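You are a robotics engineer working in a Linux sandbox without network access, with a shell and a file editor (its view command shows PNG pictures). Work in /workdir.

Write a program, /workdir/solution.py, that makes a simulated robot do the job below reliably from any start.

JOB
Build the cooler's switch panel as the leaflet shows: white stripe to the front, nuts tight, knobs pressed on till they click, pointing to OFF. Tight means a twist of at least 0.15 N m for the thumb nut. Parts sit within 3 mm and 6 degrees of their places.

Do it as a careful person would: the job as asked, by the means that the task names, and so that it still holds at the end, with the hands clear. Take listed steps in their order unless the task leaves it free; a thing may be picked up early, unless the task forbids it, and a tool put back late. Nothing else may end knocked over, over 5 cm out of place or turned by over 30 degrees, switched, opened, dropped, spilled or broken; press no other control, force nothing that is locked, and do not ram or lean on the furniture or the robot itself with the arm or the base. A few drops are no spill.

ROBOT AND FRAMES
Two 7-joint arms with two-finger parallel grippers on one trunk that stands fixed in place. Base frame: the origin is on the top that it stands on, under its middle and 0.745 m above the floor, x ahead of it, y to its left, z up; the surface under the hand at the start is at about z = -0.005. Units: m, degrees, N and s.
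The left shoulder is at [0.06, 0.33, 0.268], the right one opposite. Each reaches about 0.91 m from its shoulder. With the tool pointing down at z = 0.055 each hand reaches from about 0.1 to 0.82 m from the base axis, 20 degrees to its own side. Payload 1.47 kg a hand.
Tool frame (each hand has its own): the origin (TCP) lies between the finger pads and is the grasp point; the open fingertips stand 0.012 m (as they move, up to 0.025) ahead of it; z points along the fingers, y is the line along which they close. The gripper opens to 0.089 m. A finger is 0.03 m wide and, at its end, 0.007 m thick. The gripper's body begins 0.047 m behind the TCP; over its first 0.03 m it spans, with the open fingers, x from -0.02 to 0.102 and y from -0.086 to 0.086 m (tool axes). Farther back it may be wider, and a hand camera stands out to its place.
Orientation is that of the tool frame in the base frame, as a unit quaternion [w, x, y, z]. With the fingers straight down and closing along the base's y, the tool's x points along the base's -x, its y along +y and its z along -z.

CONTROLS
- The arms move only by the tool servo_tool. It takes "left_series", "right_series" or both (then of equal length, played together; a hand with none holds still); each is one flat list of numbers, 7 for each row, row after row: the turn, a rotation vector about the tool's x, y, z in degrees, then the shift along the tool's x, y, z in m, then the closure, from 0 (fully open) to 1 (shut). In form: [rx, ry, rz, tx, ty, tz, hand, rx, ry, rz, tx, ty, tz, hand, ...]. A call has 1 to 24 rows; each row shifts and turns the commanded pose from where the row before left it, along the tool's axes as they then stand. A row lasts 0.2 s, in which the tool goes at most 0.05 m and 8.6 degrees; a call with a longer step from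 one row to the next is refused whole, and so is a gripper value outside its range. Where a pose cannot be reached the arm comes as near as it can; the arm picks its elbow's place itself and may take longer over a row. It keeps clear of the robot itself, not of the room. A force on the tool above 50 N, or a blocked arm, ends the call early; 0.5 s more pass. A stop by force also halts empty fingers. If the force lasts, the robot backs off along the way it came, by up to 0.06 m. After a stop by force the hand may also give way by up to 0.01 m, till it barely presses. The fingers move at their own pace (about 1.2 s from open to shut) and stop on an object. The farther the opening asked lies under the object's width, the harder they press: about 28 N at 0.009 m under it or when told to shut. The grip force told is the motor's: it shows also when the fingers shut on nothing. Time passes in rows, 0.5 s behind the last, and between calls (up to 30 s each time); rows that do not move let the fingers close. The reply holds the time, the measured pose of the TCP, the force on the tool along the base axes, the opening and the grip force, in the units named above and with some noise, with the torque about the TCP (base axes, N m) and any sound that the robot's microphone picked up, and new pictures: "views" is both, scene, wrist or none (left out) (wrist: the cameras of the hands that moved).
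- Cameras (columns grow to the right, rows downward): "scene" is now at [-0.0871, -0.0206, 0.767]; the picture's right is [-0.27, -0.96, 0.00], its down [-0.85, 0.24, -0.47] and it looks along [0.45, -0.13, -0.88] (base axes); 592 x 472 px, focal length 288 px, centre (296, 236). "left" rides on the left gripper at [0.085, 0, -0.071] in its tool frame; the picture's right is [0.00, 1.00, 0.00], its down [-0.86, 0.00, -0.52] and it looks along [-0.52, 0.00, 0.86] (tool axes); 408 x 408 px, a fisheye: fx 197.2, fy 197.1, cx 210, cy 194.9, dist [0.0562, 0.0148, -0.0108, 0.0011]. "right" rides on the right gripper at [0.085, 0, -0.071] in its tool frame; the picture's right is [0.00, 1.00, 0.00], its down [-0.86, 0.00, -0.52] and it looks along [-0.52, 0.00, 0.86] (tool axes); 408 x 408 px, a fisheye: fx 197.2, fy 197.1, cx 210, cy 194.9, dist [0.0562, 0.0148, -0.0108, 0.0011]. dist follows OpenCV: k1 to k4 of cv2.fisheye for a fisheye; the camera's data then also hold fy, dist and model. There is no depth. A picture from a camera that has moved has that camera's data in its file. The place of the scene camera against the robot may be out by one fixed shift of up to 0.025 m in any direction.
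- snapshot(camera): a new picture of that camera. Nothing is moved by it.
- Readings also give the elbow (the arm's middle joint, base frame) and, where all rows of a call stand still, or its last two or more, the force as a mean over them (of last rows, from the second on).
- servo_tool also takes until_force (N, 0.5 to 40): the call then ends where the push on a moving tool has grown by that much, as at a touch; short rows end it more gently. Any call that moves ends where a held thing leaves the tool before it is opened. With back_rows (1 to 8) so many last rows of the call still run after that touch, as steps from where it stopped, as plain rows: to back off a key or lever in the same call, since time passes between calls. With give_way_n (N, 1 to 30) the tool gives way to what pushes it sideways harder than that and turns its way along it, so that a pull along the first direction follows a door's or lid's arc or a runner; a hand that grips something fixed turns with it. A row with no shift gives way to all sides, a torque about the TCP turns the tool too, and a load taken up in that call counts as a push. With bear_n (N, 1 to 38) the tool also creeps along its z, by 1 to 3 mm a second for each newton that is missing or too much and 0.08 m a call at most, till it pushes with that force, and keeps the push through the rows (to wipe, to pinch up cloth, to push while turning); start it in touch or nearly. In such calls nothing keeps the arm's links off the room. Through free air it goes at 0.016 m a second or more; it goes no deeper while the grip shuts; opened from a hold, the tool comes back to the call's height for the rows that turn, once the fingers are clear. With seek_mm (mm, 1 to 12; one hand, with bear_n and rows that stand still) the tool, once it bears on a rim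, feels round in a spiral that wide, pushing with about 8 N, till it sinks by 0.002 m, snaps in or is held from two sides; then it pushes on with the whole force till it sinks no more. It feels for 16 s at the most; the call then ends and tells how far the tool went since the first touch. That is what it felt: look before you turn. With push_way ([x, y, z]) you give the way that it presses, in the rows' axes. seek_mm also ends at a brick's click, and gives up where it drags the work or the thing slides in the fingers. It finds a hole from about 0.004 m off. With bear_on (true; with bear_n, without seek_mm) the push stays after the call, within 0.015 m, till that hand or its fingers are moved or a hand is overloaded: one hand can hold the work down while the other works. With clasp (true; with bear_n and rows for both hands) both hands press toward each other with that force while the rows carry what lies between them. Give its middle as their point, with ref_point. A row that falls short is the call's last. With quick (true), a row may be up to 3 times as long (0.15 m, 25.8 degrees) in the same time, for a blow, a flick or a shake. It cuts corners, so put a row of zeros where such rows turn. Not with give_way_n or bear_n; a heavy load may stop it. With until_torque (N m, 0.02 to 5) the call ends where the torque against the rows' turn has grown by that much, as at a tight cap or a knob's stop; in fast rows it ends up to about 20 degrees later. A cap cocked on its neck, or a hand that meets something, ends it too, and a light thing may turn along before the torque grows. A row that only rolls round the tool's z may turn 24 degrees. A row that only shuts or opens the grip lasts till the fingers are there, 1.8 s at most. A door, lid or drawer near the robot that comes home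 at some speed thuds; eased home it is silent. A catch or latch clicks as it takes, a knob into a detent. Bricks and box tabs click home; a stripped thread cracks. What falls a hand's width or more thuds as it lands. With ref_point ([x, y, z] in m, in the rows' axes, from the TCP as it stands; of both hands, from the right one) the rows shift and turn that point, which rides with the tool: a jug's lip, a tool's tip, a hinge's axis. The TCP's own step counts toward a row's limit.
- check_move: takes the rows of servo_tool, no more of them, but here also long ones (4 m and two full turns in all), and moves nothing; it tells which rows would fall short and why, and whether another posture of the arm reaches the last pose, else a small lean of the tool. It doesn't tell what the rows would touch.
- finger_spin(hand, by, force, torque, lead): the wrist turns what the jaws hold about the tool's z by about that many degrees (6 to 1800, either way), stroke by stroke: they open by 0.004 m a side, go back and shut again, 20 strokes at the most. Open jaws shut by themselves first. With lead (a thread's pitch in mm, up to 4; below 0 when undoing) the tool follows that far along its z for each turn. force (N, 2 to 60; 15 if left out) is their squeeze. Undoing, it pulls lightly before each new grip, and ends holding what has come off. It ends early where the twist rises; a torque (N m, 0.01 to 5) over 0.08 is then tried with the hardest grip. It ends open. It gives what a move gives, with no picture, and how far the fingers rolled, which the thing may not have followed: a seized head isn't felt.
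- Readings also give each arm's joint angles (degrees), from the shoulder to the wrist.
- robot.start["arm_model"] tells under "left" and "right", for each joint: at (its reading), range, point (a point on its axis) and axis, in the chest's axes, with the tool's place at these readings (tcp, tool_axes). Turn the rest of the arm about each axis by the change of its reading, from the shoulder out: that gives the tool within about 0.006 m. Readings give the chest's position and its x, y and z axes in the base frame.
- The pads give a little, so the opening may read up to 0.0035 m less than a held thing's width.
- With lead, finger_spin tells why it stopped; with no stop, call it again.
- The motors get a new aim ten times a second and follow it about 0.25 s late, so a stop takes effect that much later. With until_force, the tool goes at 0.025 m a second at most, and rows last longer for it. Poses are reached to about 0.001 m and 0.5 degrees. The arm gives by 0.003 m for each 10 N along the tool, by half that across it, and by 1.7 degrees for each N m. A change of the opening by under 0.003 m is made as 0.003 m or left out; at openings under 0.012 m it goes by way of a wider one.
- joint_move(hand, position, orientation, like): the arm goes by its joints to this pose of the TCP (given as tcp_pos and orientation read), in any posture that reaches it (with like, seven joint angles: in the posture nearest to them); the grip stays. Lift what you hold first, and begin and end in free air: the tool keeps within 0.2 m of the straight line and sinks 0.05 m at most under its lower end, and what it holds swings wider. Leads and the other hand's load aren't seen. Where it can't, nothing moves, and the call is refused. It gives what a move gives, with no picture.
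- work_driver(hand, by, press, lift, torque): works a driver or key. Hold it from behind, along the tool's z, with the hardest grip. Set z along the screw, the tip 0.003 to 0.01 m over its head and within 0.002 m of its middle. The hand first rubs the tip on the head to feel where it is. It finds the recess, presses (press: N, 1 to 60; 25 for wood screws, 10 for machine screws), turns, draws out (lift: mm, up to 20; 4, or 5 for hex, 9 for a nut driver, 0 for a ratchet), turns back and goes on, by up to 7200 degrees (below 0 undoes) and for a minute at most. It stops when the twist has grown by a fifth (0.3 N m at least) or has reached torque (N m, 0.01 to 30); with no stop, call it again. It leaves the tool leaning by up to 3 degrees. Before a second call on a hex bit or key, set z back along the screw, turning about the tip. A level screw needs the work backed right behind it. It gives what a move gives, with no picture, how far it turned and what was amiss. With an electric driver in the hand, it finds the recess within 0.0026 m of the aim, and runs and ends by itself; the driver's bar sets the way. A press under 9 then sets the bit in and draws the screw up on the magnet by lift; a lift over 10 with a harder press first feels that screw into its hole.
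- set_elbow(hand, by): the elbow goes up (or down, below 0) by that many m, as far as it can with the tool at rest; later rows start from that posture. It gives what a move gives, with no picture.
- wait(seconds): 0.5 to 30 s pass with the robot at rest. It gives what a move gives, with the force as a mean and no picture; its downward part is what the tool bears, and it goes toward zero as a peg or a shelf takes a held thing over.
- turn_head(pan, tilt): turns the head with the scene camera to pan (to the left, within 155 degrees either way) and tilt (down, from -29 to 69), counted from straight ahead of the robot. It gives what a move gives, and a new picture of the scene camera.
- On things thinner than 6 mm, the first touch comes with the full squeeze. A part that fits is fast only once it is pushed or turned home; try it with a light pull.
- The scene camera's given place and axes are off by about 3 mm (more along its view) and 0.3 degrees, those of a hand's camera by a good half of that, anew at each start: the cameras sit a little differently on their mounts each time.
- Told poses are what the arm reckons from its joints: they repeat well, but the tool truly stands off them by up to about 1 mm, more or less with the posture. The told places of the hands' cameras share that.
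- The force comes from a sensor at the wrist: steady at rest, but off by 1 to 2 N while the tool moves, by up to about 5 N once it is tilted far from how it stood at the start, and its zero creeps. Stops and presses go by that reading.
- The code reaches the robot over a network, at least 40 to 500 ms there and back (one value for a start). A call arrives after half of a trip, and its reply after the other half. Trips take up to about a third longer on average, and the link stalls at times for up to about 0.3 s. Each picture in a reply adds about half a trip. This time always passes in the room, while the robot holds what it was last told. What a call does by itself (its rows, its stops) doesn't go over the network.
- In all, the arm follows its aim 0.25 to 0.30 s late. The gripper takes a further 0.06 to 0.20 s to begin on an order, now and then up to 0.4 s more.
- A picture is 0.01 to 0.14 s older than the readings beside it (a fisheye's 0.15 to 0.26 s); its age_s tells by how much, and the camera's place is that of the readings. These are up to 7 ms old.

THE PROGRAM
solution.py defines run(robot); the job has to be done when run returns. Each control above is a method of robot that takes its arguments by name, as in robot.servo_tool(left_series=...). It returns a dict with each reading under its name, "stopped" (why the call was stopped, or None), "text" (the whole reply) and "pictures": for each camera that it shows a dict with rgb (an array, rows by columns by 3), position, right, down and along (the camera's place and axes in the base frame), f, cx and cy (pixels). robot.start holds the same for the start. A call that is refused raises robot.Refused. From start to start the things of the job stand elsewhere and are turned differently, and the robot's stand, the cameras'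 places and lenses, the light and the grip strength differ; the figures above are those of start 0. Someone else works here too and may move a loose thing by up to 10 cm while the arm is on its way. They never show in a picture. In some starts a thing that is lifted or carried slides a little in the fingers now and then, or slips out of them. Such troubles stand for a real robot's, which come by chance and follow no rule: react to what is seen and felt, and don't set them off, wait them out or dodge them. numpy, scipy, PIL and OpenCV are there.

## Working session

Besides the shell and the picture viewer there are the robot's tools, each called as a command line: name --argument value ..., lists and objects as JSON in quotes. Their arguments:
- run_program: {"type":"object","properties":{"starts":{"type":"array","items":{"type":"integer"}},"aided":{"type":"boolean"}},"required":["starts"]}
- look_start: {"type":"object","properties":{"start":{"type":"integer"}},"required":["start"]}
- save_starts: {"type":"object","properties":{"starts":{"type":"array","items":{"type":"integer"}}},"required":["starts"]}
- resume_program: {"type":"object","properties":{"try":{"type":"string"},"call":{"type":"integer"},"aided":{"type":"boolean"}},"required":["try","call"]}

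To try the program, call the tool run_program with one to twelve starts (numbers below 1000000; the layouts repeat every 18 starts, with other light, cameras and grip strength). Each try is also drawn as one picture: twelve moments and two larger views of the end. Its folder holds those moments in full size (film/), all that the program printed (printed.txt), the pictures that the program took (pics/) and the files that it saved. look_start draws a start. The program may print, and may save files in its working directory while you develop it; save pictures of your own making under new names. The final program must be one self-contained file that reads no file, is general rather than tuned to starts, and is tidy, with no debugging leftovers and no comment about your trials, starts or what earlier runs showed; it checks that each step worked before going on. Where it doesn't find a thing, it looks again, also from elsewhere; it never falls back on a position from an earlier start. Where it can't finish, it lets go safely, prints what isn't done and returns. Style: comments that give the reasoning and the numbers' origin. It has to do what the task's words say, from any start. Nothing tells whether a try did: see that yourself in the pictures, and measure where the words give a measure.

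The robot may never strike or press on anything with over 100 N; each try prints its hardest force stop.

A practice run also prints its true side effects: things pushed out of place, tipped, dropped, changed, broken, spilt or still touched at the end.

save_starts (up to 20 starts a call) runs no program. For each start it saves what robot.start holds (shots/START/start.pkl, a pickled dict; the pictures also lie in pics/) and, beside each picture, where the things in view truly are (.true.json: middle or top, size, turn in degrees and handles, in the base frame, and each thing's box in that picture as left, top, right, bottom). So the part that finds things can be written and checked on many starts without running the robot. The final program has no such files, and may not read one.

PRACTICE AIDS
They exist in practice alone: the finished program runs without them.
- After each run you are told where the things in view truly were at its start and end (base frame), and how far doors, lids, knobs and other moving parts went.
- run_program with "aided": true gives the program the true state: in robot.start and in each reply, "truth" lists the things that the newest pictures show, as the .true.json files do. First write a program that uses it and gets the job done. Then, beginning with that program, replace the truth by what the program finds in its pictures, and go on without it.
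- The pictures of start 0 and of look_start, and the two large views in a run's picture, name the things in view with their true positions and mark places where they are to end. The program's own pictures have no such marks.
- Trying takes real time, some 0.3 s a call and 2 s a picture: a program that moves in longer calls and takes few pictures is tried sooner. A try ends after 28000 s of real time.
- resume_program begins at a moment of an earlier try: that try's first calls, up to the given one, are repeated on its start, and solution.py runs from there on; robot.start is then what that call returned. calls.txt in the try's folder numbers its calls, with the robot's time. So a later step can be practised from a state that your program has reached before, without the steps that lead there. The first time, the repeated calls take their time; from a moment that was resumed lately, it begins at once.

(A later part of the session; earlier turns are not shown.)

```bash
cd /workdir && wc -l src/*.py dev/devwrap.py && cat dev/mk.sh dev/ed.py dev/n.sh && cat src/a_head.py src/b_shape.py
```

```text
   89 src/a_head.py
  129 src/b_shape.py
   64 src/c_models.py
  395 src/d_vision.py
  108 src/e_body.py
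  304 src/f_arm.py
   88 src/g_survey.py
  107 src/h_parts.py
  115 src/i_plan.py
  218 src/j_work.py
   38 dev/devwrap.py
 1655 total
#!/bin/bash
# usage: mk.sh [extra dev files]
cd /workdir; cat src/*.py "$@" dev/devwrap.py > solution.py; python -c "import ast;ast.parse(open('solution.py').read())" && wc -l solution.py
def sub(f,a,b):
    f='/workdir/src/'+f if '/' not in f else f
    s=open(f).read();assert s.count(a)==1,(f,a,s.count(a));open(f,'w').write(s.replace(a,b))
def cut(f,a,b,new):
    """replace from a up to (not including) b"""
    f='/workdir/src/'+f if '/' not in f else f
    s=open(f).read();i=s.index(a);j=s.index(b,i) if b else len(s);open(f,'w').write(s[:i]+new+s[j:])
#!/bin/bash
# usage: n.sh run pattern
grep -hE "$2" /workdir/runs/$1/notes.txt | sed 's/  */ /g; s/\[ /[/g' | sed -E 's/([0-9]\.[0-9]{3})[0-9]+/\1/g' | cut -c1-${3:-170}
"""Builds the cooler's switch panel in the leaflet's order."""
import itertools
from collections import namedtuple

import cv2
import numpy as np
from scipy.sparse.csgraph import dijkstra
from scipy.spatial import Delaunay
from scipy.spatial.distance import cdist
from scipy.spatial.transform import Rotation

MM = 0.001
UP = np.array([0.0, 0.0, 1.0])


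class Trouble(Exception):
    """A step did not go as meant; the message says what was seen or felt."""


class NoWay(Trouble):
    """A move was not begun, because it could not be made safely."""


# ----------------------------------------------------------------------------
# Poses: 4 x 4 matrices, metres and degrees
# ----------------------------------------------------------------------------

def turn(axis, degrees):
    """Rotation matrices about axis 0, 1 or 2."""
    a = np.radians(degrees)
    i, j = (axis + 1) % 3, (axis + 2) % 3
    m = np.zeros(np.shape(a) + (3, 3))
    m[..., axis, axis] = 1
    m[..., i, i] = m[..., j, j] = np.cos(a)
    m[..., j, i] = np.sin(a)
    m[..., i, j] = -np.sin(a)
    return m


def pose(place=(0, 0, 0), rotation=None, yaw=0.0):
    m = np.eye(4)
    m[:3, :3] = turn(2, yaw) if rotation is None else rotation
    m[:3, 3] = place
    return m


def inverse(m):
    return pose(-m[:3, :3].T @ m[:3, 3], m[:3, :3].T)


def apply(m, points):
    return np.asarray(points) @ m[:3, :3].T + m[:3, 3]


def shifted(m, by):
    return pose(m[:3, 3] + by, m[:3, :3])


def nudged(m, step):
    """m shifted by step[:3] and turned about its own origin by step[3:] (radians)."""
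    return pose(m[:3, 3] + step[:3], cv2.Rodrigues(np.array(step[3:], float))[0] @ m[:3, :3])


def yaw_of(m):
    return np.degrees(np.arctan2(m[1, 0], m[0, 0]))


def lean_of(m):
    return np.degrees(np.arccos(np.clip(m[2, 2], -1, 1)))


def wrap(degrees, period=360.0):
    return (degrees + period / 2) % period - period / 2


def norm(v):
    return np.sqrt(np.sum(np.square(v), axis=-1))


def unit(v):
    return v / (norm(v)[..., None] + 1e-12)


def apart(a, b):
    """Distance and angle between two poses."""
    cos = (np.trace(a[:3, :3].T @ b[:3, :3]) - 1) / 2
    return norm(a[:3, 3] - b[:3, 3]), np.degrees(np.arccos(np.clip(cos, -1, 1)))


# ----------------------------------------------------------------------------
# Shapes: boxes and upright cylinders, used both for seeing and for clearance
# ----------------------------------------------------------------------------

# Colours as the cameras show them once the bench top is scaled to a grey of 115.
# A solid of 'any' colour only takes up room: its outline is not looked for.
COLOURS = {
    'bench': (115, 115, 115), 'blue': (12, 62, 122), 'black': (30, 30, 30),
    'yellow': (165, 125, 12), 'red': (135, 15, 10), 'green': (24, 82, 30),
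    'brass': (135, 90, 12), 'navy': (48, 55, 100), 'white': (178, 170, 164),
    'cream': (165, 158, 142), 'wood': (135, 98, 58), 'steel': (140, 135, 130),
    'grey': (116, 116, 117), 'slate': (66, 66, 66), 'hole': (14, 14, 14),
    'flank': (118, 112, 106), 'any': (115, 115, 115),
}
LABELS = list(COLOURS)
PALETTE = np.array([COLOURS[name] for name in LABELS], np.float32)


def box(colour, x0, x1, y0, y1, z0, z1):
    return colour, (x0, y0, z0), (x1, y1, z1), False, 0


def cyl(colour, radius, z0, z1, x=0, y=0, bore=0):
    return colour, (x - radius, y - radius, z0), (x + radius, y + radius, z1), True, bore


class Shape:
    """A rigid thing made of solids, which are given in millimetres."""

    def __init__(self, *solids):
        colour, low, high, is_round, bore = zip(*solids)
        low, high = np.array(low) * MM, np.array(high) * MM
        self.solids = solids
        self.label = np.array([LABELS.index(c) for c in colour])
        self.centre, self.half = (low + high) / 2, np.abs(high - low) / 2
        self.round, self.bore = np.array(is_round), np.array(bore) * MM
        self.low, self.high = (self.centre - self.half).min(0), (self.centre + self.half).max(0)
        self.middle = (self.low + self.high) / 2
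        self.size = norm(self.high - self.middle)
        self._rims = None

    def rims(self):
        """Points along all sharp edges, about 2 mm apart, with their tangents."""
        if self._rims is None:
            points, tangents = [], []
            for c, h, is_round, bore in zip(self.centre, self.half, self.round, self.bore):
                for side in (1, -1) if h[2] > 0.3 * MM else (1,):
                    for r in [r for r in (h[0], bore) if is_round and r > 0]:
                        a = np.linspace(0, 2 * np.pi, int(np.clip(r / MM * 3, 12, 48)), False)
                        points.append(c + np.c_[r * np.cos(a), r * np.sin(a), 0 * a + side * h[2]])
                        tangents.append(np.c_[-np.sin(a), np.cos(a), 0 * a])
                    for axis, other in itertools.product(range(3), (1, -1)):
                        if is_round or h[axis] < 0.9 * MM:
                            continue
                        count = int(np.clip(h[axis] / MM, 1, 40))
                        u = np.tile(np.insert([float(other), side], axis, 0), (count, 1))
                        u[:, axis] = np.linspace(-1, 1, count + 2)[1:-1]
                        points.append(c + u * h)
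                        tangents.append(np.tile(np.eye(3)[axis], (count, 1)))
            self._rims = np.concatenate(points), np.concatenate(tangents)
        return self._rims

    def outline(self, eye):
        """The rims plus the cylinders' flanks as they are seen from eye."""
        points, tangents = ([a] for a in self.rims())
        for c, h in zip(self.centre[self.round], self.half[self.round]):
            across = unit(np.array([c[1] - eye[1], eye[0] - c[0], 0])) * h[0]
            rise = np.linspace(-1, 1, int(h[2] / MM) + 2)[1:-1, None] * h[2] * UP
            points += [c + across + rise, c - across + rise]
            tangents.append(np.tile(UP, (2 * len(rise), 1)))
        return np.concatenate(points), np.concatenate(tangents)

    def cast(self, eye, points, grow=0.0):
        """First hit of the rays eye -> points: its label (0 for none) and its share of the way."""
        o = (eye - self.centre).astype(np.float32)
        d = (points - eye).astype(np.float32) + np.float32(1e-9)
        h = (self.half + grow).astype(np.float32)
        mid, span = -o.T[:, None] / d.T[..., None], h.T[:, None] / np.abs(d.T[..., None])
        near, far = (mid - span).max(0), (mid + span).min(0)
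        k = self.round
        if k.any():
            flat = (d[:, :2] ** 2).sum(1)[:, None]
            closest = -(d[:, :2] @ o[k, :2].T) / flat
            miss = (d[:, :1] * o[k, 1] - d[:, 1:2] * o[k, 0]) ** 2 / flat
            outer = np.sqrt(np.maximum(h[k, 0] ** 2 - miss, 0) / flat)
            inner = np.sqrt(np.maximum(self.bore[k] ** 2 - miss, 0) / flat)
            enter = np.maximum(near[:, k], closest - outer)
            near[:, k] = np.where(np.abs(enter - closest) < inner, closest + inner, enter)
            far[:, k] = np.minimum(far[:, k], closest + outer)
        near[(near >= far) | (near <= 0)] = np.inf
        share = near.min(1)
        return np.where(np.isfinite(share), self.label[near.argmin(1)], 0), share

    def distance(self, points):
        """Signed distance of points from the nearest solid."""
        rel = np.abs(points[..., None, :] - self.centre)
        d = rel - self.half
        k = self.round
        d[..., k, 0] = norm(rel[..., k, :2]) - self.half[k, 0]
        d[..., k, 1] = -1
        return (norm(np.maximum(d, 0)) + np.minimum(d.max(-1), 0)).min(-1)


class Thing:
    """A shape somewhere in the room; its pose is None while it has not been found."""

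    def __init__(self, name, shape, at=None):
        self.name, self.shape, self.pose = name, shape, at

    @property
    def middle(self):
        return apply(self.pose, self.shape.middle)

    def gap(self, centres, radii, enough=0.07):
        """Room between this thing and each ball; more than enough is not worked out."""
        local = apply(inverse(self.pose), centres)
        gaps = norm(local - np.clip(local, self.shape.low, self.shape.high))
        close = gaps - radii < enough
        gaps[close] = self.shape.distance(local[close])
        return gaps - radii

    def hides(self, eye, points, grow=1.5 * MM):
        back = inverse(self.pose)
        hidden = norm(np.cross(unit(points - eye), self.middle - eye)) < self.shape.size + 2 * grow
        if hidden.any():
            hidden[hidden] = self.shape.cast(apply(back, eye), apply(back, points[hidden]), grow)[1] < 1
        return hidden
```

```bash
cd /workdir && cat src/c_models.py && cat dev/devwrap.py
```

```text
# ----------------------------------------------------------------------------
# The panel's parts, measured in millimetres from close pictures.  Each has its
# origin under its middle; on the chassis x runs to the right and y to the back.
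# ----------------------------------------------------------------------------

def switch_shape(colour):
    return Shape(box(colour, -14.7, 14.7, -12.7, 12.7, 0, 21), cyl(colour, 4.7, 21, 27.4), cyl('white', 3, 27.4, 40),
                 *[box('brass', x - 2.1, x + 2.1, 12.7, 21, 4.6, 5.1) for x in (-7.5, 0, 7.5)])


def switch_frame(colour, x):
    return [box(colour, x - 18.5, x + 18.5, -16.5, -13.6, 11, 17.4),
            *[box(colour, x + s * 15.7, x + s * 18.5, -13.6, 13.6, 11, 17.4) for s in (1, -1)],
            *[box(colour, x + s * 11.1, x + s * 18.5, 13.6, 16.5, 11, 17.4) for s in (1, -1)]]


SEATS = (box('cream', -147.8, 147.8, -28.8, 28.8, 6, 11),
         *switch_frame('blue', -72), *switch_frame('black', 0), *switch_frame('yellow', 72),
         cyl('red', 11.4, 11, 17.3, x=-36, bore=8.5), cyl('green', 12.4, 11, 17.3, x=36, bore=9.5),
         box('cream', -122, -98, -21, 21, 11, 19), box('cream', 102, 118, -18, 18, 11, 23),
         *[s for x in (-137, 137) for s in (cyl('cream', 6, 11, 34, x=x), cyl('steel', 2.8, 34, 55, x=x))])
CHASSIS_IN_JIG = Shape(box('wood', -162.5, 162.5, -43.5, 43.5, 0, 6), *SEATS)
# The chassis has 2 mm of play in its jig, so the jig's own outline is left out of fine measures.
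CHASSIS = Shape(box('any', -163, 163, -44, 44, 0, 5.9), box('wood', -160, 160, -41, 41, 0, 6), *SEATS)
PLATE = Shape(box('navy', -148, 148, -29, 29, 0, 26), box('white', -144, 144, -29.2, -29, 8.5, 16.7),
              *[cyl('hole', r, 25.9, 26.1, x=x) for x, r in
                ((-137, 3.4), (-72, 5.7), (-36, 6.75), (0, 5.7), (36, 7.2), (72, 5.7), (137, 3.4))])
LAMP = Shape(cyl('red', 7.7, 0, 12), cyl('red', 5.75, 12, 29.8))
FUSE = Shape(cyl('green', 8.8, 0, 12.8), cyl('green', 6.45, 12.8, 30.5))
CAPACITOR = Shape(box('slate', -8.6, 8.6, -17.6, 17.6, 0, 20.9), box('grey', -8.6, 8.6, -17.6, 17.6, 20.9, 21))
NUT = Shape(cyl('brass', 7, 0, 5), cyl('brass', 10.8, 5, 14.2), cyl('hole', 3, 14.1, 14.3))
KNOB = Shape(cyl('flank', 19, 0, 16.2), cyl('white', 19, 16.2, 17.3), box('red', -1.2, 1.2, 4.3, 16.7, 17.7, 17.9))

# What stands out of the face plate for a nut and for a knob, with the plate around it.
PLATE_TOP = (box('any', -26, 26, -26, 26, -3, -2), cyl('navy', 20, -3, -1.5))
STUD = Shape(cyl('steel', 2.8, 0, 18), *PLATE_TOP)
SHAFT = Shape(cyl('white', 3, 0, 13), *PLATE_TOP)

# The leaflet is a tent card.  Its origin is the middle of its face's foot, from
# where the face leans back; all that lies behind the face counts as solid.
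LEAFLET_FACE = Shape(box('flank', -210, 210, 0, 0.1, 0, 308))
LEAFLET = Shape(box('white', -213, 213, -3, 20, -5, 312), box('white', -213, 213, 0, 170, 0, 200))
LEAFLET_LEAN = pose(rotation=turn(0, -30))
WALL = Shape(box('wood', -3000, 3000, 0, 1000, -100, 2000))

# The wide open fingers' pads and tips in the tool frame, as their camera sees them.
PADS = Shape(*[solid for s in (1, -1) for solid in (
    box('hole', -13.8, 13.8, s * 44.2, s * 46.2, -30, 11.1), box('hole', -14.6, 14.6, s * 46.2, s * 52.2, -30, 11.9),
    box('any', 0, 20, s * 45, s * 56, -30, 0), box('any', -20, 20, s * 41, s * 56, -40, -28))])


def fingertip(gap):
    """How far the tips stand ahead of the TCP: the fingers swing on 55 mm links."""
    return np.sqrt(0.055 ** 2 - (gap / 2 - 0.009) ** 2) - 0.0298


def finger_shape(gap):
    g, tip = gap / 2 / MM, fingertip(gap) / MM
    return Shape(*[solid for s in (1, -1) for solid in (
        box('hole', -15, 15, s * g, s * (g + 7), tip - 38, tip),
        box('hole', -15, 15, s * (g + 2), s * (g + 12), tip - 45, tip - 18),
        box('hole', -18, 18, s * g, s * (g + 40), tip - 75, tip - 38))])




# ---- development harness (not part of the final program)
import pickle, time, traceback
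_LOG=[];_T0=time.time();_NOW=[0.0];_TRUTH={}
def note(*a):
    def f(x):
        if isinstance(x,np.ndarray) and x.shape==(4,4): return f'<{(x[:3,3]*1000).round(1)} y{yaw_of(x):.1f} l{lean_of(x):.1f}>'
        if isinstance(x,(float,np.floating)): return f'{x:.4g}'
        if isinstance(x,np.ndarray): return np.array2string(x,precision=4,suppress_small=True,max_line_width=300)
        if isinstance(x,(list,tuple)): return '('+' '.join(f(i) for i in x)+')'
        return str(x)
    _NOTES.write(f'[{_NOW[0]:.0f}/{time.time()-_T0:.0f}#{len(_LOG)}] '+' '.join(f(x) for x in a)+'\n');_NOTES.flush()
_KEEP=[]
def keep(tag,views,**k):
    _KEEP.append(dict(tag=tag,call=len(_LOG),views=[dict(picture=v.picture,camera=v.camera,centres=v.centres,radii=v.radii,screens=[(t.name,t.shape.solids,t.pose) for t in v.screens],neighbours=[(t.name,t.pose) for t in v.neighbours]) for v in views],**k))
def true_of(part,at):
    for _,_,r in _LOG[::-1]:
        if r.get('truth'):
            c=[t for t in r['truth'] if t['name']==part.name]
            if not c: return 'T?'
            t=min(c,key=lambda t:norm(t['centre']-at[:3,3]));d=(t['centre']-apply(at,part.shape.middle))*1000
            return f"T[{d[0]:.1f} {d[1]:.1f} {1000*(t['foot_top_z'][0]-at[2,3]):.1f} y{wrap(t['yaw']-yaw_of(at)):.1f} l{t.get('tilt')}]"
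    return ''
class _Spy:
    def __init__(s,r): s.r=r;s.start=r.start;s.Refused=r.Refused
    def __getattr__(s,n):
        def call(**k):
            r=getattr(s.r,n)(**k);_NOW[0]=r.get('time',_NOW[0]);_LOG.append((n,k,r));return r
        return call
_run=run;_print=print
def print(*a): _print(*a);note('PRINT',*a)
def run(robot):
    global _NOTES
    _NOTES=open('notes.txt','w');_LOG.append(('start',{},robot.start))
    try: _run(_Spy(robot))
    except Exception: print(traceback.format_exc()[-1200:])
    note('end cpu',time.process_time());pickle.dump((_LOG,_KEEP),open('log.pkl','wb'))
```

```bash
cd /workdir && cat src/d_vision.py
```

```text
# ----------------------------------------------------------------------------
# Pictures
# ----------------------------------------------------------------------------

def camera_of(picture):
    axes = np.c_[picture['right'], picture['down'], picture['along']]
    return pose(picture['position'], Rotation.from_matrix(axes).as_matrix())


def sample(image, uv):
    uv = np.asarray(uv, np.float32)
    return cv2.remap(image, uv[..., 0], uv[..., 1], cv2.INTER_CUBIC, borderMode=cv2.BORDER_REPLICATE)


class View:
    """One picture, with its camera's pose and with what stood in its way at the time."""

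    def __init__(self, picture, told, arm, screens=(), neighbours=(), centres=np.zeros((0, 3)), radii=np.zeros(0)):
        self.picture, self.told, self.arm = picture, told, arm
        self.screens, self.neighbours, self.centres, self.radii = screens, neighbours, centres, radii
        self._rgb = None

    @property
    def rgb(self):
        if self._rgb is None:
            self._rgb = cv2.GaussianBlur(np.asarray(self.picture['rgb'], np.float32), (0, 0), 0.6)
        return self._rgb

    @property
    def camera(self):
        return self.told @ self.arm.lens_error if self.arm else self.told

    @property
    def eye(self):
        return self.camera[:3, 3]

    def pixels(self, local):
        """Pixels of points that are given in the camera's own frame."""
        p = self.picture
        radius = norm(local[..., :2]) + 1e-12
        if p.get('model') == 'fisheye':
            angle = np.minimum(np.arctan2(radius, local[..., 2]), 1.5)
            scale = angle * np.polyval([*p['dist'][::-1], 1], angle ** 2) / radius
        else:
            scale = 1 / np.maximum(local[..., 2], 1e-3)
        # The told centre counts from the first pixel's corner, OpenCV from its middle.
        return local[..., :2] * scale[..., None] * [p['f'], p.get('fy', p['f'])] + [p['cx'] - 0.5, p['cy'] - 0.5]

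    def project(self, points):
        return self.pixels(apply(inverse(self.camera), points))

    def shows(self, points, subject=None, grow=1.5 * MM):
        """Whether points are in plain view.  Low neighbours count only against points of a shape, the subject."""
        uv, eye = self.project(points), self.eye
        size = np.array(np.shape(self.picture['rgb'])[1::-1])
        ok = ((uv > 4) & (uv < size - 5)).all(-1)
        if self.arm:
            # The fisheye's corners are black and the gripper fills its lowest quarter.
            ok &= (norm(uv - size / 2) < 205) & (uv[..., 1] < self.picture['cy'] + 100)
        for screen in (*self.screens, *(self.neighbours if subject not in (None, STUD, SHAFT) else ())):
            if screen.pose is not None and screen.shape is not subject:
                ok[ok] = ~screen.hides(eye, points[ok], grow)
        rays, balls = points[ok] - eye, self.centres - eye
        along = np.clip(unit(rays) @ balls.T, 0, None)
        ok[ok] = ~((norm(balls) ** 2 - along ** 2 < (self.radii + grow) ** 2) & (along < norm(rays)[:, None])).any(1)
        return ok

    def bench_colour(self, point, subject):
        """The usual colour within 0.1 m of a point."""
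        around = point + np.mgrid[-0.1:0.1:14j, -0.1:0.1:14j, 0:1].reshape(3, -1).T
        shown = self.shows(around, subject)
        rgb = sample(self.rgb, self.project(around)[None])[0]
        return np.maximum(np.median(rgb[shown] if shown.any() else rgb, 0), 1)


# ----------------------------------------------------------------------------
# Finding: pictures are laid together into a chart of the bench from above
# ----------------------------------------------------------------------------

def tint(rgb, bench):
    """Colours against the bench's, as lightness and two hues.  Shade only changes the first."""
    r, g, b = np.moveaxis(np.log((np.maximum(rgb, 0) / bench + 0.2) / 1.2), -1, 0)
    return np.stack([(r + g + b) / 3, r - g, (r + g) / 2 - b], -1).astype(np.float32)


TINTS = tint(PALETTE, PALETTE[0])


def blurred(image, width):
    return cv2.GaussianBlur(np.asarray(image, np.float32), (0, 0), width)


class Chart:
    """A level slice through the things on the bench, in which all views agree on them."""
    CELL = 3 * MM

    def __init__(self, views, height, centre=(0.3, 0.0), span=(0.66, 1.08)):
        rows, columns = (2 * np.array(span) / (4 * self.CELL)).astype(int)
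        self.corner = np.array([centre[0] - span[0], centre[1] - span[1], height])
        size = (4 * columns, 4 * rows)
        coarse = self.points(np.stack(np.mgrid[:rows, :columns], -1) * 4 + 1.5)
        total, self.weight = np.zeros((*size[::-1], 3), np.float32), np.full(size[::-1], 1e-9, np.float32)
        for view in views:
            shown = view.shows(coarse.reshape(-1, 3), grow=8 * MM).reshape(rows, columns)
            if shown.sum() < 30:
                continue
            sharpness = shown * (view.picture['f'] * (view.eye[2] - height) / norm(coarse - view.eye) ** 2) ** 2
            rgb = sample(view.rgb, cv2.resize(view.project(coarse), size))
            tints = tint(rgb, cv2.resize(self.bench_colour(rgb[2::4, 2::4], sharpness), size))
            weight = cv2.resize(sharpness, size, interpolation=cv2.INTER_NEAREST)
            total += tints * weight[..., None]
            self.weight += weight
        self.tints = total / self.weight[..., None]

    @staticmethod
    def bench_colour(rgb, weight):
        """The bare bench's colour all over one view: the commonest colour, with its soft shadows."""
        logs = np.log(np.maximum(rgb, 0) + 10)

        def like(colour):
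            off = logs - colour
            return (np.abs(off.mean(-1)) < 0.25) & (np.ptp(off, axis=-1) < 0.09) & (weight > 0)

        seen = logs[weight > 0]
        bare = max((like(c) for c in seen[::len(seen) // 25]), key=lambda mask: weight[mask].sum())
        usual = np.median(rgb[bare], 0)
        bare = like(np.log(usual + 10))[..., None] * np.ones(3)
        return (blurred(rgb * bare, 2.5) + 0.01 * usual) / (blurred(bare, 2.5) + 0.01) + 1e-3

    def points(self, cells):
        return self.corner + np.insert(np.asarray(cells, float), 2, 0, -1) * self.CELL

    def read(self, layer, points):
        cells = np.rint((points - self.corner)[..., :2] / self.CELL).astype(int)
        cells = np.clip(cells, 0, np.array(self.weight.shape) - 1)
        return layer[cells[..., 0], cells[..., 1]]

    def likeness(self, shape, yaw=0.0, rim=3):
        """For each cell, how like the shape with a rim of bare bench it looks there (1 at best)."""
        n = int(norm(np.maximum(-shape.low, shape.high)[:2]) / self.CELL) + rim + 1
        grid = (self.points(np.stack(np.mgrid[-n:n + 1, -n:n + 1], -1)) - self.corner) @ turn(2, yaw)
        inside = ((grid >= shape.low) & (grid <= shape.high)).all(-1)
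        label = np.zeros(inside.shape, int)
        label[inside] = shape.cast(20 * UP, grid[inside])[0]
        window = cv2.dilate(np.float32(label > 0), cv2.getStructuringElement(cv2.MORPH_ELLIPSE, (2 * rim + 1,) * 2))
        window = (window / window.sum())[..., None]
        pattern = blurred(TINTS[label], 0.8)
        mean = (pattern * window).sum((0, 1))

        def slide(image, kernel):
            return sum(cv2.filter2D(image[..., c], -1, kernel[..., c], borderType=cv2.BORDER_CONSTANT)
                       for c in range(kernel.shape[-1]))

        # Lin's concordance: 0 on any plain surface, and 1 only where the colours themselves agree.
        shared, plain = slide(self.tints, window * pattern), slide(self.tints, window * mean)
        power = slide((self.tints ** 2).sum(-1, keepdims=True), window) + (window * pattern ** 2).sum()
        return 2 * (shared - plain) / (power - 2 * plain)

    def find(self, shape, yaws, where=True, rim=3):
        """The likeness and the pose of a shape where it fits best."""
        found = []
        for yaw in yaws:
            _, best, _, cell = cv2.minMaxLoc(self.likeness(shape, yaw, rim) * where)
            found.append((best, pose(self.points(cell[::-1]), yaw=yaw)))
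        return max(found, key=lambda f: f[0])

    def wall(self, chassis):
        """The pose of the line behind the chassis where the grey bench meets the reddish wall."""
        along, back = np.meshgrid(np.arange(-0.7, 0.7, 0.01), np.arange(0.25, 0.7, 0.005))
        found = []
        for yaw in np.arange(-14.0, 14.1):
            frame = chassis @ pose(yaw=yaw)
            points = apply(frame, np.dstack([along, back, 0 * back]))
            red, seen = np.clip(self.read(self.tints, points)[..., 1], 0, 0.15), self.read(self.weight, points) > 1
            step = ((red[6:] - red[:-6]) * seen[6:] * seen[:-6]).sum(1)
            step = np.convolve(step, np.ones(5), 'same')
            found.append((step.max(), frame @ pose([0, back[step.argmax() + 3, 0], 0])))
        return max(found, key=lambda f: f[0])[1]


# ----------------------------------------------------------------------------
# Measuring: fit a shape's outline to the edges in one or more pictures
# ----------------------------------------------------------------------------

def borders(view, shape, at):
    """Outline points where one colour meets another: points, pixels, normals, both labels."""
    eye = apply(inverse(at), view.eye)
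    points, tangents = shape.outline(eye)
    pixel = norm(points - eye)[:, None] / view.picture['f']
    across = unit(np.cross(tangents, points - eye)) * pixel
    # Both colours have to be over a pixel wide, or blur would merge two edges.
    probes = np.concatenate([points + s * across for s in (-1.2, -0.1, 0.1, 1.2)])
    label = shape.cast(eye, probes)[0].reshape(4, -1)
    keep = (label[0] == label[1]) & (label[1] != label[2]) & (label[2] == label[3])
    keep &= (label != LABELS.index('any')).all(0)
    keep[keep] = view.shows(apply(at, points[keep]), shape)
    points, tangents, across = points[keep], tangents[keep], across[keep]
    uv, ahead, beside = view.project(apply(at, np.array([points, points + tangents * 1e-4, points + across])))
    normal = unit(ahead - uv)[:, ::-1] * [1, -1]
    normal *= np.sign(((beside - uv) * normal).sum(1))[:, None]
    return points, uv, normal, label[1, keep], label[2, keep]


def contrast(step, before, after):
    """How strongly colour steps (points x samples x 3) go the way their labels promise."""
    promised = PALETTE[after] - PALETTE[before]
    signed = np.einsum('nkc,nc->nk', step, unit(promised))
    # Between like colours the light decides which side is brighter.
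    return np.where(norm(promised)[:, None] > 60, signed, np.abs(step.sum(-1)) / np.sqrt(3))


def match(view, shape, at, reach):
    """Seeks each border point's edge within reach pixels: points, normals, pixels, weights."""
    points, uv, normal, before, after = borders(view, shape, at)
    if not len(points):
        return points, normal, uv, np.zeros(0)
    offsets = np.arange(-reach - 1, reach + 1.01, 0.5)
    profile = sample(view.rgb, uv[:, None] + offsets[:, None] * normal[:, None])
    slope = contrast(profile[:, 2:] - profile[:, :-2], before, after)
    left, mid, right = slope[:, :-2], slope[:, 1:-1], slope[:, 2:]
    peak = (mid >= left) & (mid > right) & (mid > 0)
    best = (peak * mid * np.exp(-(offsets[2:-2] / reach) ** 2)).argmax(1)
    left, mid, right, peak = (a[np.arange(len(best)), best] for a in (left, mid, right, peak))
    found = offsets[2:-2][best] + peak * 0.25 * (left - right) / np.minimum(left - 2 * mid + right, -1e-6)
    # Grain gives slopes of about 3 grey levels a pixel.
    weight = peak * np.clip((mid - 3) / 9, 0, 1)
    return points, normal, uv + found[:, None] * normal, weight


def misfit(view, matched, at, camera=None):
    points, normal, found, _ = matched
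    local = apply(inverse(view.camera if camera is None else camera) @ at, points)
    return ((view.pixels(local) - found) * normal).sum(1)


def solve(residual, weight, spread, width):
    """One robust Gauss-Newton step; spread is each unknown's prior scatter (0 keeps it fixed)."""
    spread = np.asarray(spread, float)
    x, free = np.zeros(len(spread)), np.flatnonzero(spread)
    r0 = residual(x)
    slope = np.stack([(residual(1e-5 * np.eye(len(x))[i]) - r0) / 1e-5 for i in free], 1)
    for _ in range(5):
        weighted = slope.T * weight / (1 + ((r0 + slope @ x[free]) / width) ** 2) ** 2
        x[free] = -np.linalg.solve(weighted @ slope + np.diag(spread[free] ** -2), weighted @ r0)
    return x


ON_BENCH = (0.01, 0.01, 0, 0, 0, 0.3)
LEVEL = (0.01, 0.01, 0.01, 0, 0, 0.3)
FREE = (0.01, 0.01, 0.01, 0.2, 0.2, 0.2)


def refine(views, shape, at, spread=ON_BENCH, reaches=(5, 3, 2, 2)):
    """The pose near at that fits best, and the share of the outline that is found there."""
    quality = 0.0
    for reach in reaches:
        matched = [match(v, shape, at, reach) for v in views]
        weight = np.concatenate([m[3] for m in matched])
        if weight.sum() < 6:
            return at, 0.0

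        def residual(x):
            return np.concatenate([misfit(v, m, nudged(at, x)) for v, m in zip(views, matched)])

        x = solve(residual, weight, spread, reach / 2)
        quality = np.mean(np.sqrt(weight) * (np.abs(residual(x)) < 0.9))
        at = nudged(at, x)
    return at, quality


def find_leaflet(views, chassis):
    """The leaflet's pose: the place behind the chassis where its outline lies on the most edges."""
    u = np.linspace(0.04, 0.96, 12)[:, None]
    corners = np.array([[x, 0, z] for x, z in ((-0.21, 0), (0.21, 0), (0.21, LEAFLET.high[2]), (-0.21, LEAFLET.high[2]))])
    rim = np.concatenate([a + u * (b - a) for a, b in zip(corners, np.roll(corners, -1, 0))])
    inward = np.repeat([UP, [-1, 0, 0], -UP, [1, 0, 0]], len(u), 0) * 8 * MM
    places = apply(chassis, np.mgrid[-0.25:0.25:0.01, 0.1:0.34:0.01, 0:1].reshape(3, -1).T)
    found = []
    for yaw in yaw_of(chassis) + np.arange(-18, 18.1, 3):
        frame = pose(yaw=yaw) @ LEAFLET_LEAN
        score = 0
        for view in views:
            inner, outer = (sample(view.rgb, view.project(places[:, None] + apply(frame, rim + s * inward))) for s in (1, -1))
            # The median along each side leaves out a hand that hangs before it.
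            step = np.median(np.log((np.abs(inner) + 20) / (np.abs(outer) + 20)).reshape(len(places), 4, -1, 3), 2)
            score = score + np.minimum(norm(step), 0.25).sum(1)
        found += [(score[i], shifted(frame, places[i])) for i in np.argsort(-score)[:3]]
    found.sort(key=lambda f: -f[0])
    return max((refine(views, LEAFLET_FACE, at, reaches=(6, 4, 3, 2)) for _, at in found[:6]), key=lambda f: f[1])


def calibrate(views, arms, shape, at):
    """Finds how each hand camera really sits on its mount, and with that where the thing is.

    Views of the thing from all sides tell how a camera is turned, its own fingers tell where it is.
    """
    own = [View(dict(arm.picture, rgb=np.mean([v.picture['rgb'] for v in views if v.arm is arm], 0)), arm.mount, arm)
           for arm in arms]
    for reach in (8, 5, 3, 2, 1.5):
        near = [match(v, PADS, np.eye(4), reach) for v in own]
        far = [match(v, shape, at, min(reach, 3)) for v in views]

        def residual(x):
            lens = {arm: nudged(arm.lens_error, step) for arm, step in zip(arms, x[6:].reshape(-1, 6))}
            places = [np.eye(4)] * len(own) + [nudged(at, x[:6])] * len(views)
            return np.concatenate([misfit(v, m, p, v.told @ lens[v.arm]) for v, m, p in zip(own + views, near + far, places)])

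        weight = np.concatenate([3 * m[3] for m in near] + [m[3] for m in far])
        x = solve(residual, weight, LEVEL + (0.002, 0.002, 0.002, 0.003, 0.003, 0.003) * len(arms), reach / 2)
        at = nudged(at, x[:6])
        for arm, step in zip(arms, x[6:].reshape(-1, 6)):
            arm.lens_error = nudged(arm.lens_error, step)
    note('lens', *[np.r_[a.lens_error[:3, 3] * 1000, cv2.Rodrigues(a.lens_error[:3, :3])[0].ravel() * 57.3].round(2) for a in arms], at)  #D
    return at


def sketch(view, shape, at, points):
    """What rays through some points would meet of a shape on the bare bench: labels, places, tints."""
    eye, back = view.eye, inverse(at)
    label, share = shape.cast(apply(back, eye), apply(back, points))
    bare = label == 0
    floor = apply(at, shape.rims()[0])[:, 2].min() + MM
    share[bare] = (eye[2] - floor) / np.maximum(eye[2] - points[bare, 2], MM)
    ends, tints = eye + (points - eye) * share[:, None], TINTS[label]
    # A thing shades the bench around its foot.
    tints[bare, 0] = -0.25 * np.exp(-shape.distance(apply(back, ends[bare])) / 0.012)
    return label, ends, tints


def aim(views, shape, poses, span):
    """Shifts each of some poses at one place to where it explains the colours best: gains, poses."""
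    cell, inner = shape.size / 12, 18
    outer = inner + int(span / cell) + 1
    steps = np.stack(np.mgrid[-outer:outer + 1, -outer:outer + 1, 0:1], -1)[:, :, 0] * cell
    grid = apply(poses[0], shape.middle) + steps
    core = grid[outer - inner:outer + inner + 1, outer - inner:outer + inner + 1]
    gains = np.zeros((len(poses), *[2 * (outer - inner) + 1] * 2))
    for view in views:
        shown = view.shows(grid.reshape(-1, 3), shape).reshape(grid.shape[:2])
        tints = tint(sample(view.rgb, view.project(grid)), view.bench_colour(grid[outer, outer], shape)) * shown[..., None]
        for gain, at in zip(gains, poses):
            pattern = sketch(view, shape, at, core.reshape(-1, 3))[2].reshape(core.shape)
            gain += 2 * cv2.matchTemplate(tints, pattern, cv2.TM_CCORR)
            # Gloss and blur leave the colours at about 0.7 of their strength.
            gain -= 0.7 * cv2.matchTemplate(np.float32(shown), (pattern ** 2).sum(-1), cv2.TM_CCORR)
    shifts = steps[inner:-inner, inner:-inner].reshape(-1, 3)
    return gains.max((1, 2)), [shifted(at, shifts[gain.argmax()]) for gain, at in zip(gains, poses)]


def colours_about(view, shape, at, points):
    """Labels, promised tints and seen colours along the rays through some points of a shape's frame."""
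    label, ends, tints = sketch(view, shape, at, apply(at, points))
    shown = view.shows(ends, shape)
    return label[shown], tints[shown], sample(view.rgb, view.project(ends)[None])[0][shown]


def surroundings(shape):
    """Points scattered through the shape's box and 12 mm around it."""
    rim = np.array([12, 12, 0]) * MM
    return np.random.default_rng(0).uniform(shape.low - rim, shape.high + rim, (500, 3))


def resemblance(views, shape, at):
    """How well the colours in the views agree with the shape standing on bare bench at a pose (1 at best)."""
    samples = []
    for view in views:
        label, promised, rgb = colours_about(view, shape, at, surroundings(shape))
        bare = label == 0
        if min(bare.sum(), (~bare).sum()) > 20:
            seen = tint(rgb, view.bench_colour(apply(at, shape.middle), shape))
            samples.append((seen, promised, np.where(bare, 1 - bare.mean(), bare.mean())))
    if not samples:
        return 0.0
    a, b, w = map(np.concatenate, zip(*samples))
    plain = (w @ a) @ (w @ b) / w.sum()
    return 2 * (w @ (a * b).sum(1) - plain) / (w @ (a * a + b * b).sum(1) - 2 * plain)


def mark_evidence(views, shape, at, colour, otherwise):
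    """Roughly how many pixels say that the shape's solids of one colour are where the pose puts them.

    Pixels that show the colour that would be there otherwise count against; hidden ones don't count.
    """
    k, total = np.flatnonzero(shape.label == LABELS.index(colour)), 0.0
    spread = np.random.default_rng(0).uniform(-0.7, 0.7, (40, 1, 3))
    points = (shape.centre[k] + spread * shape.half[k]).reshape(-1, 3)
    plain = LABELS.index(otherwise)
    way = tint(PALETTE[shape.label[k[0]]], PALETTE[plain])
    for view in views:
        label, _, rgb = colours_about(view, shape, at, np.concatenate([points, surroundings(shape)]))
        if (label == plain).sum() > 10:
            found = tint(rgb[label == shape.label[k[0]]], np.maximum(np.median(rgb[label == plain], 0), 1))
            scale = view.picture['f'] / norm(view.eye - at[:3, 3]) * MM
            total += np.clip(found @ way / (way @ way) - 0.2, -0.2, 1).sum() * scale ** 2
    return total
```

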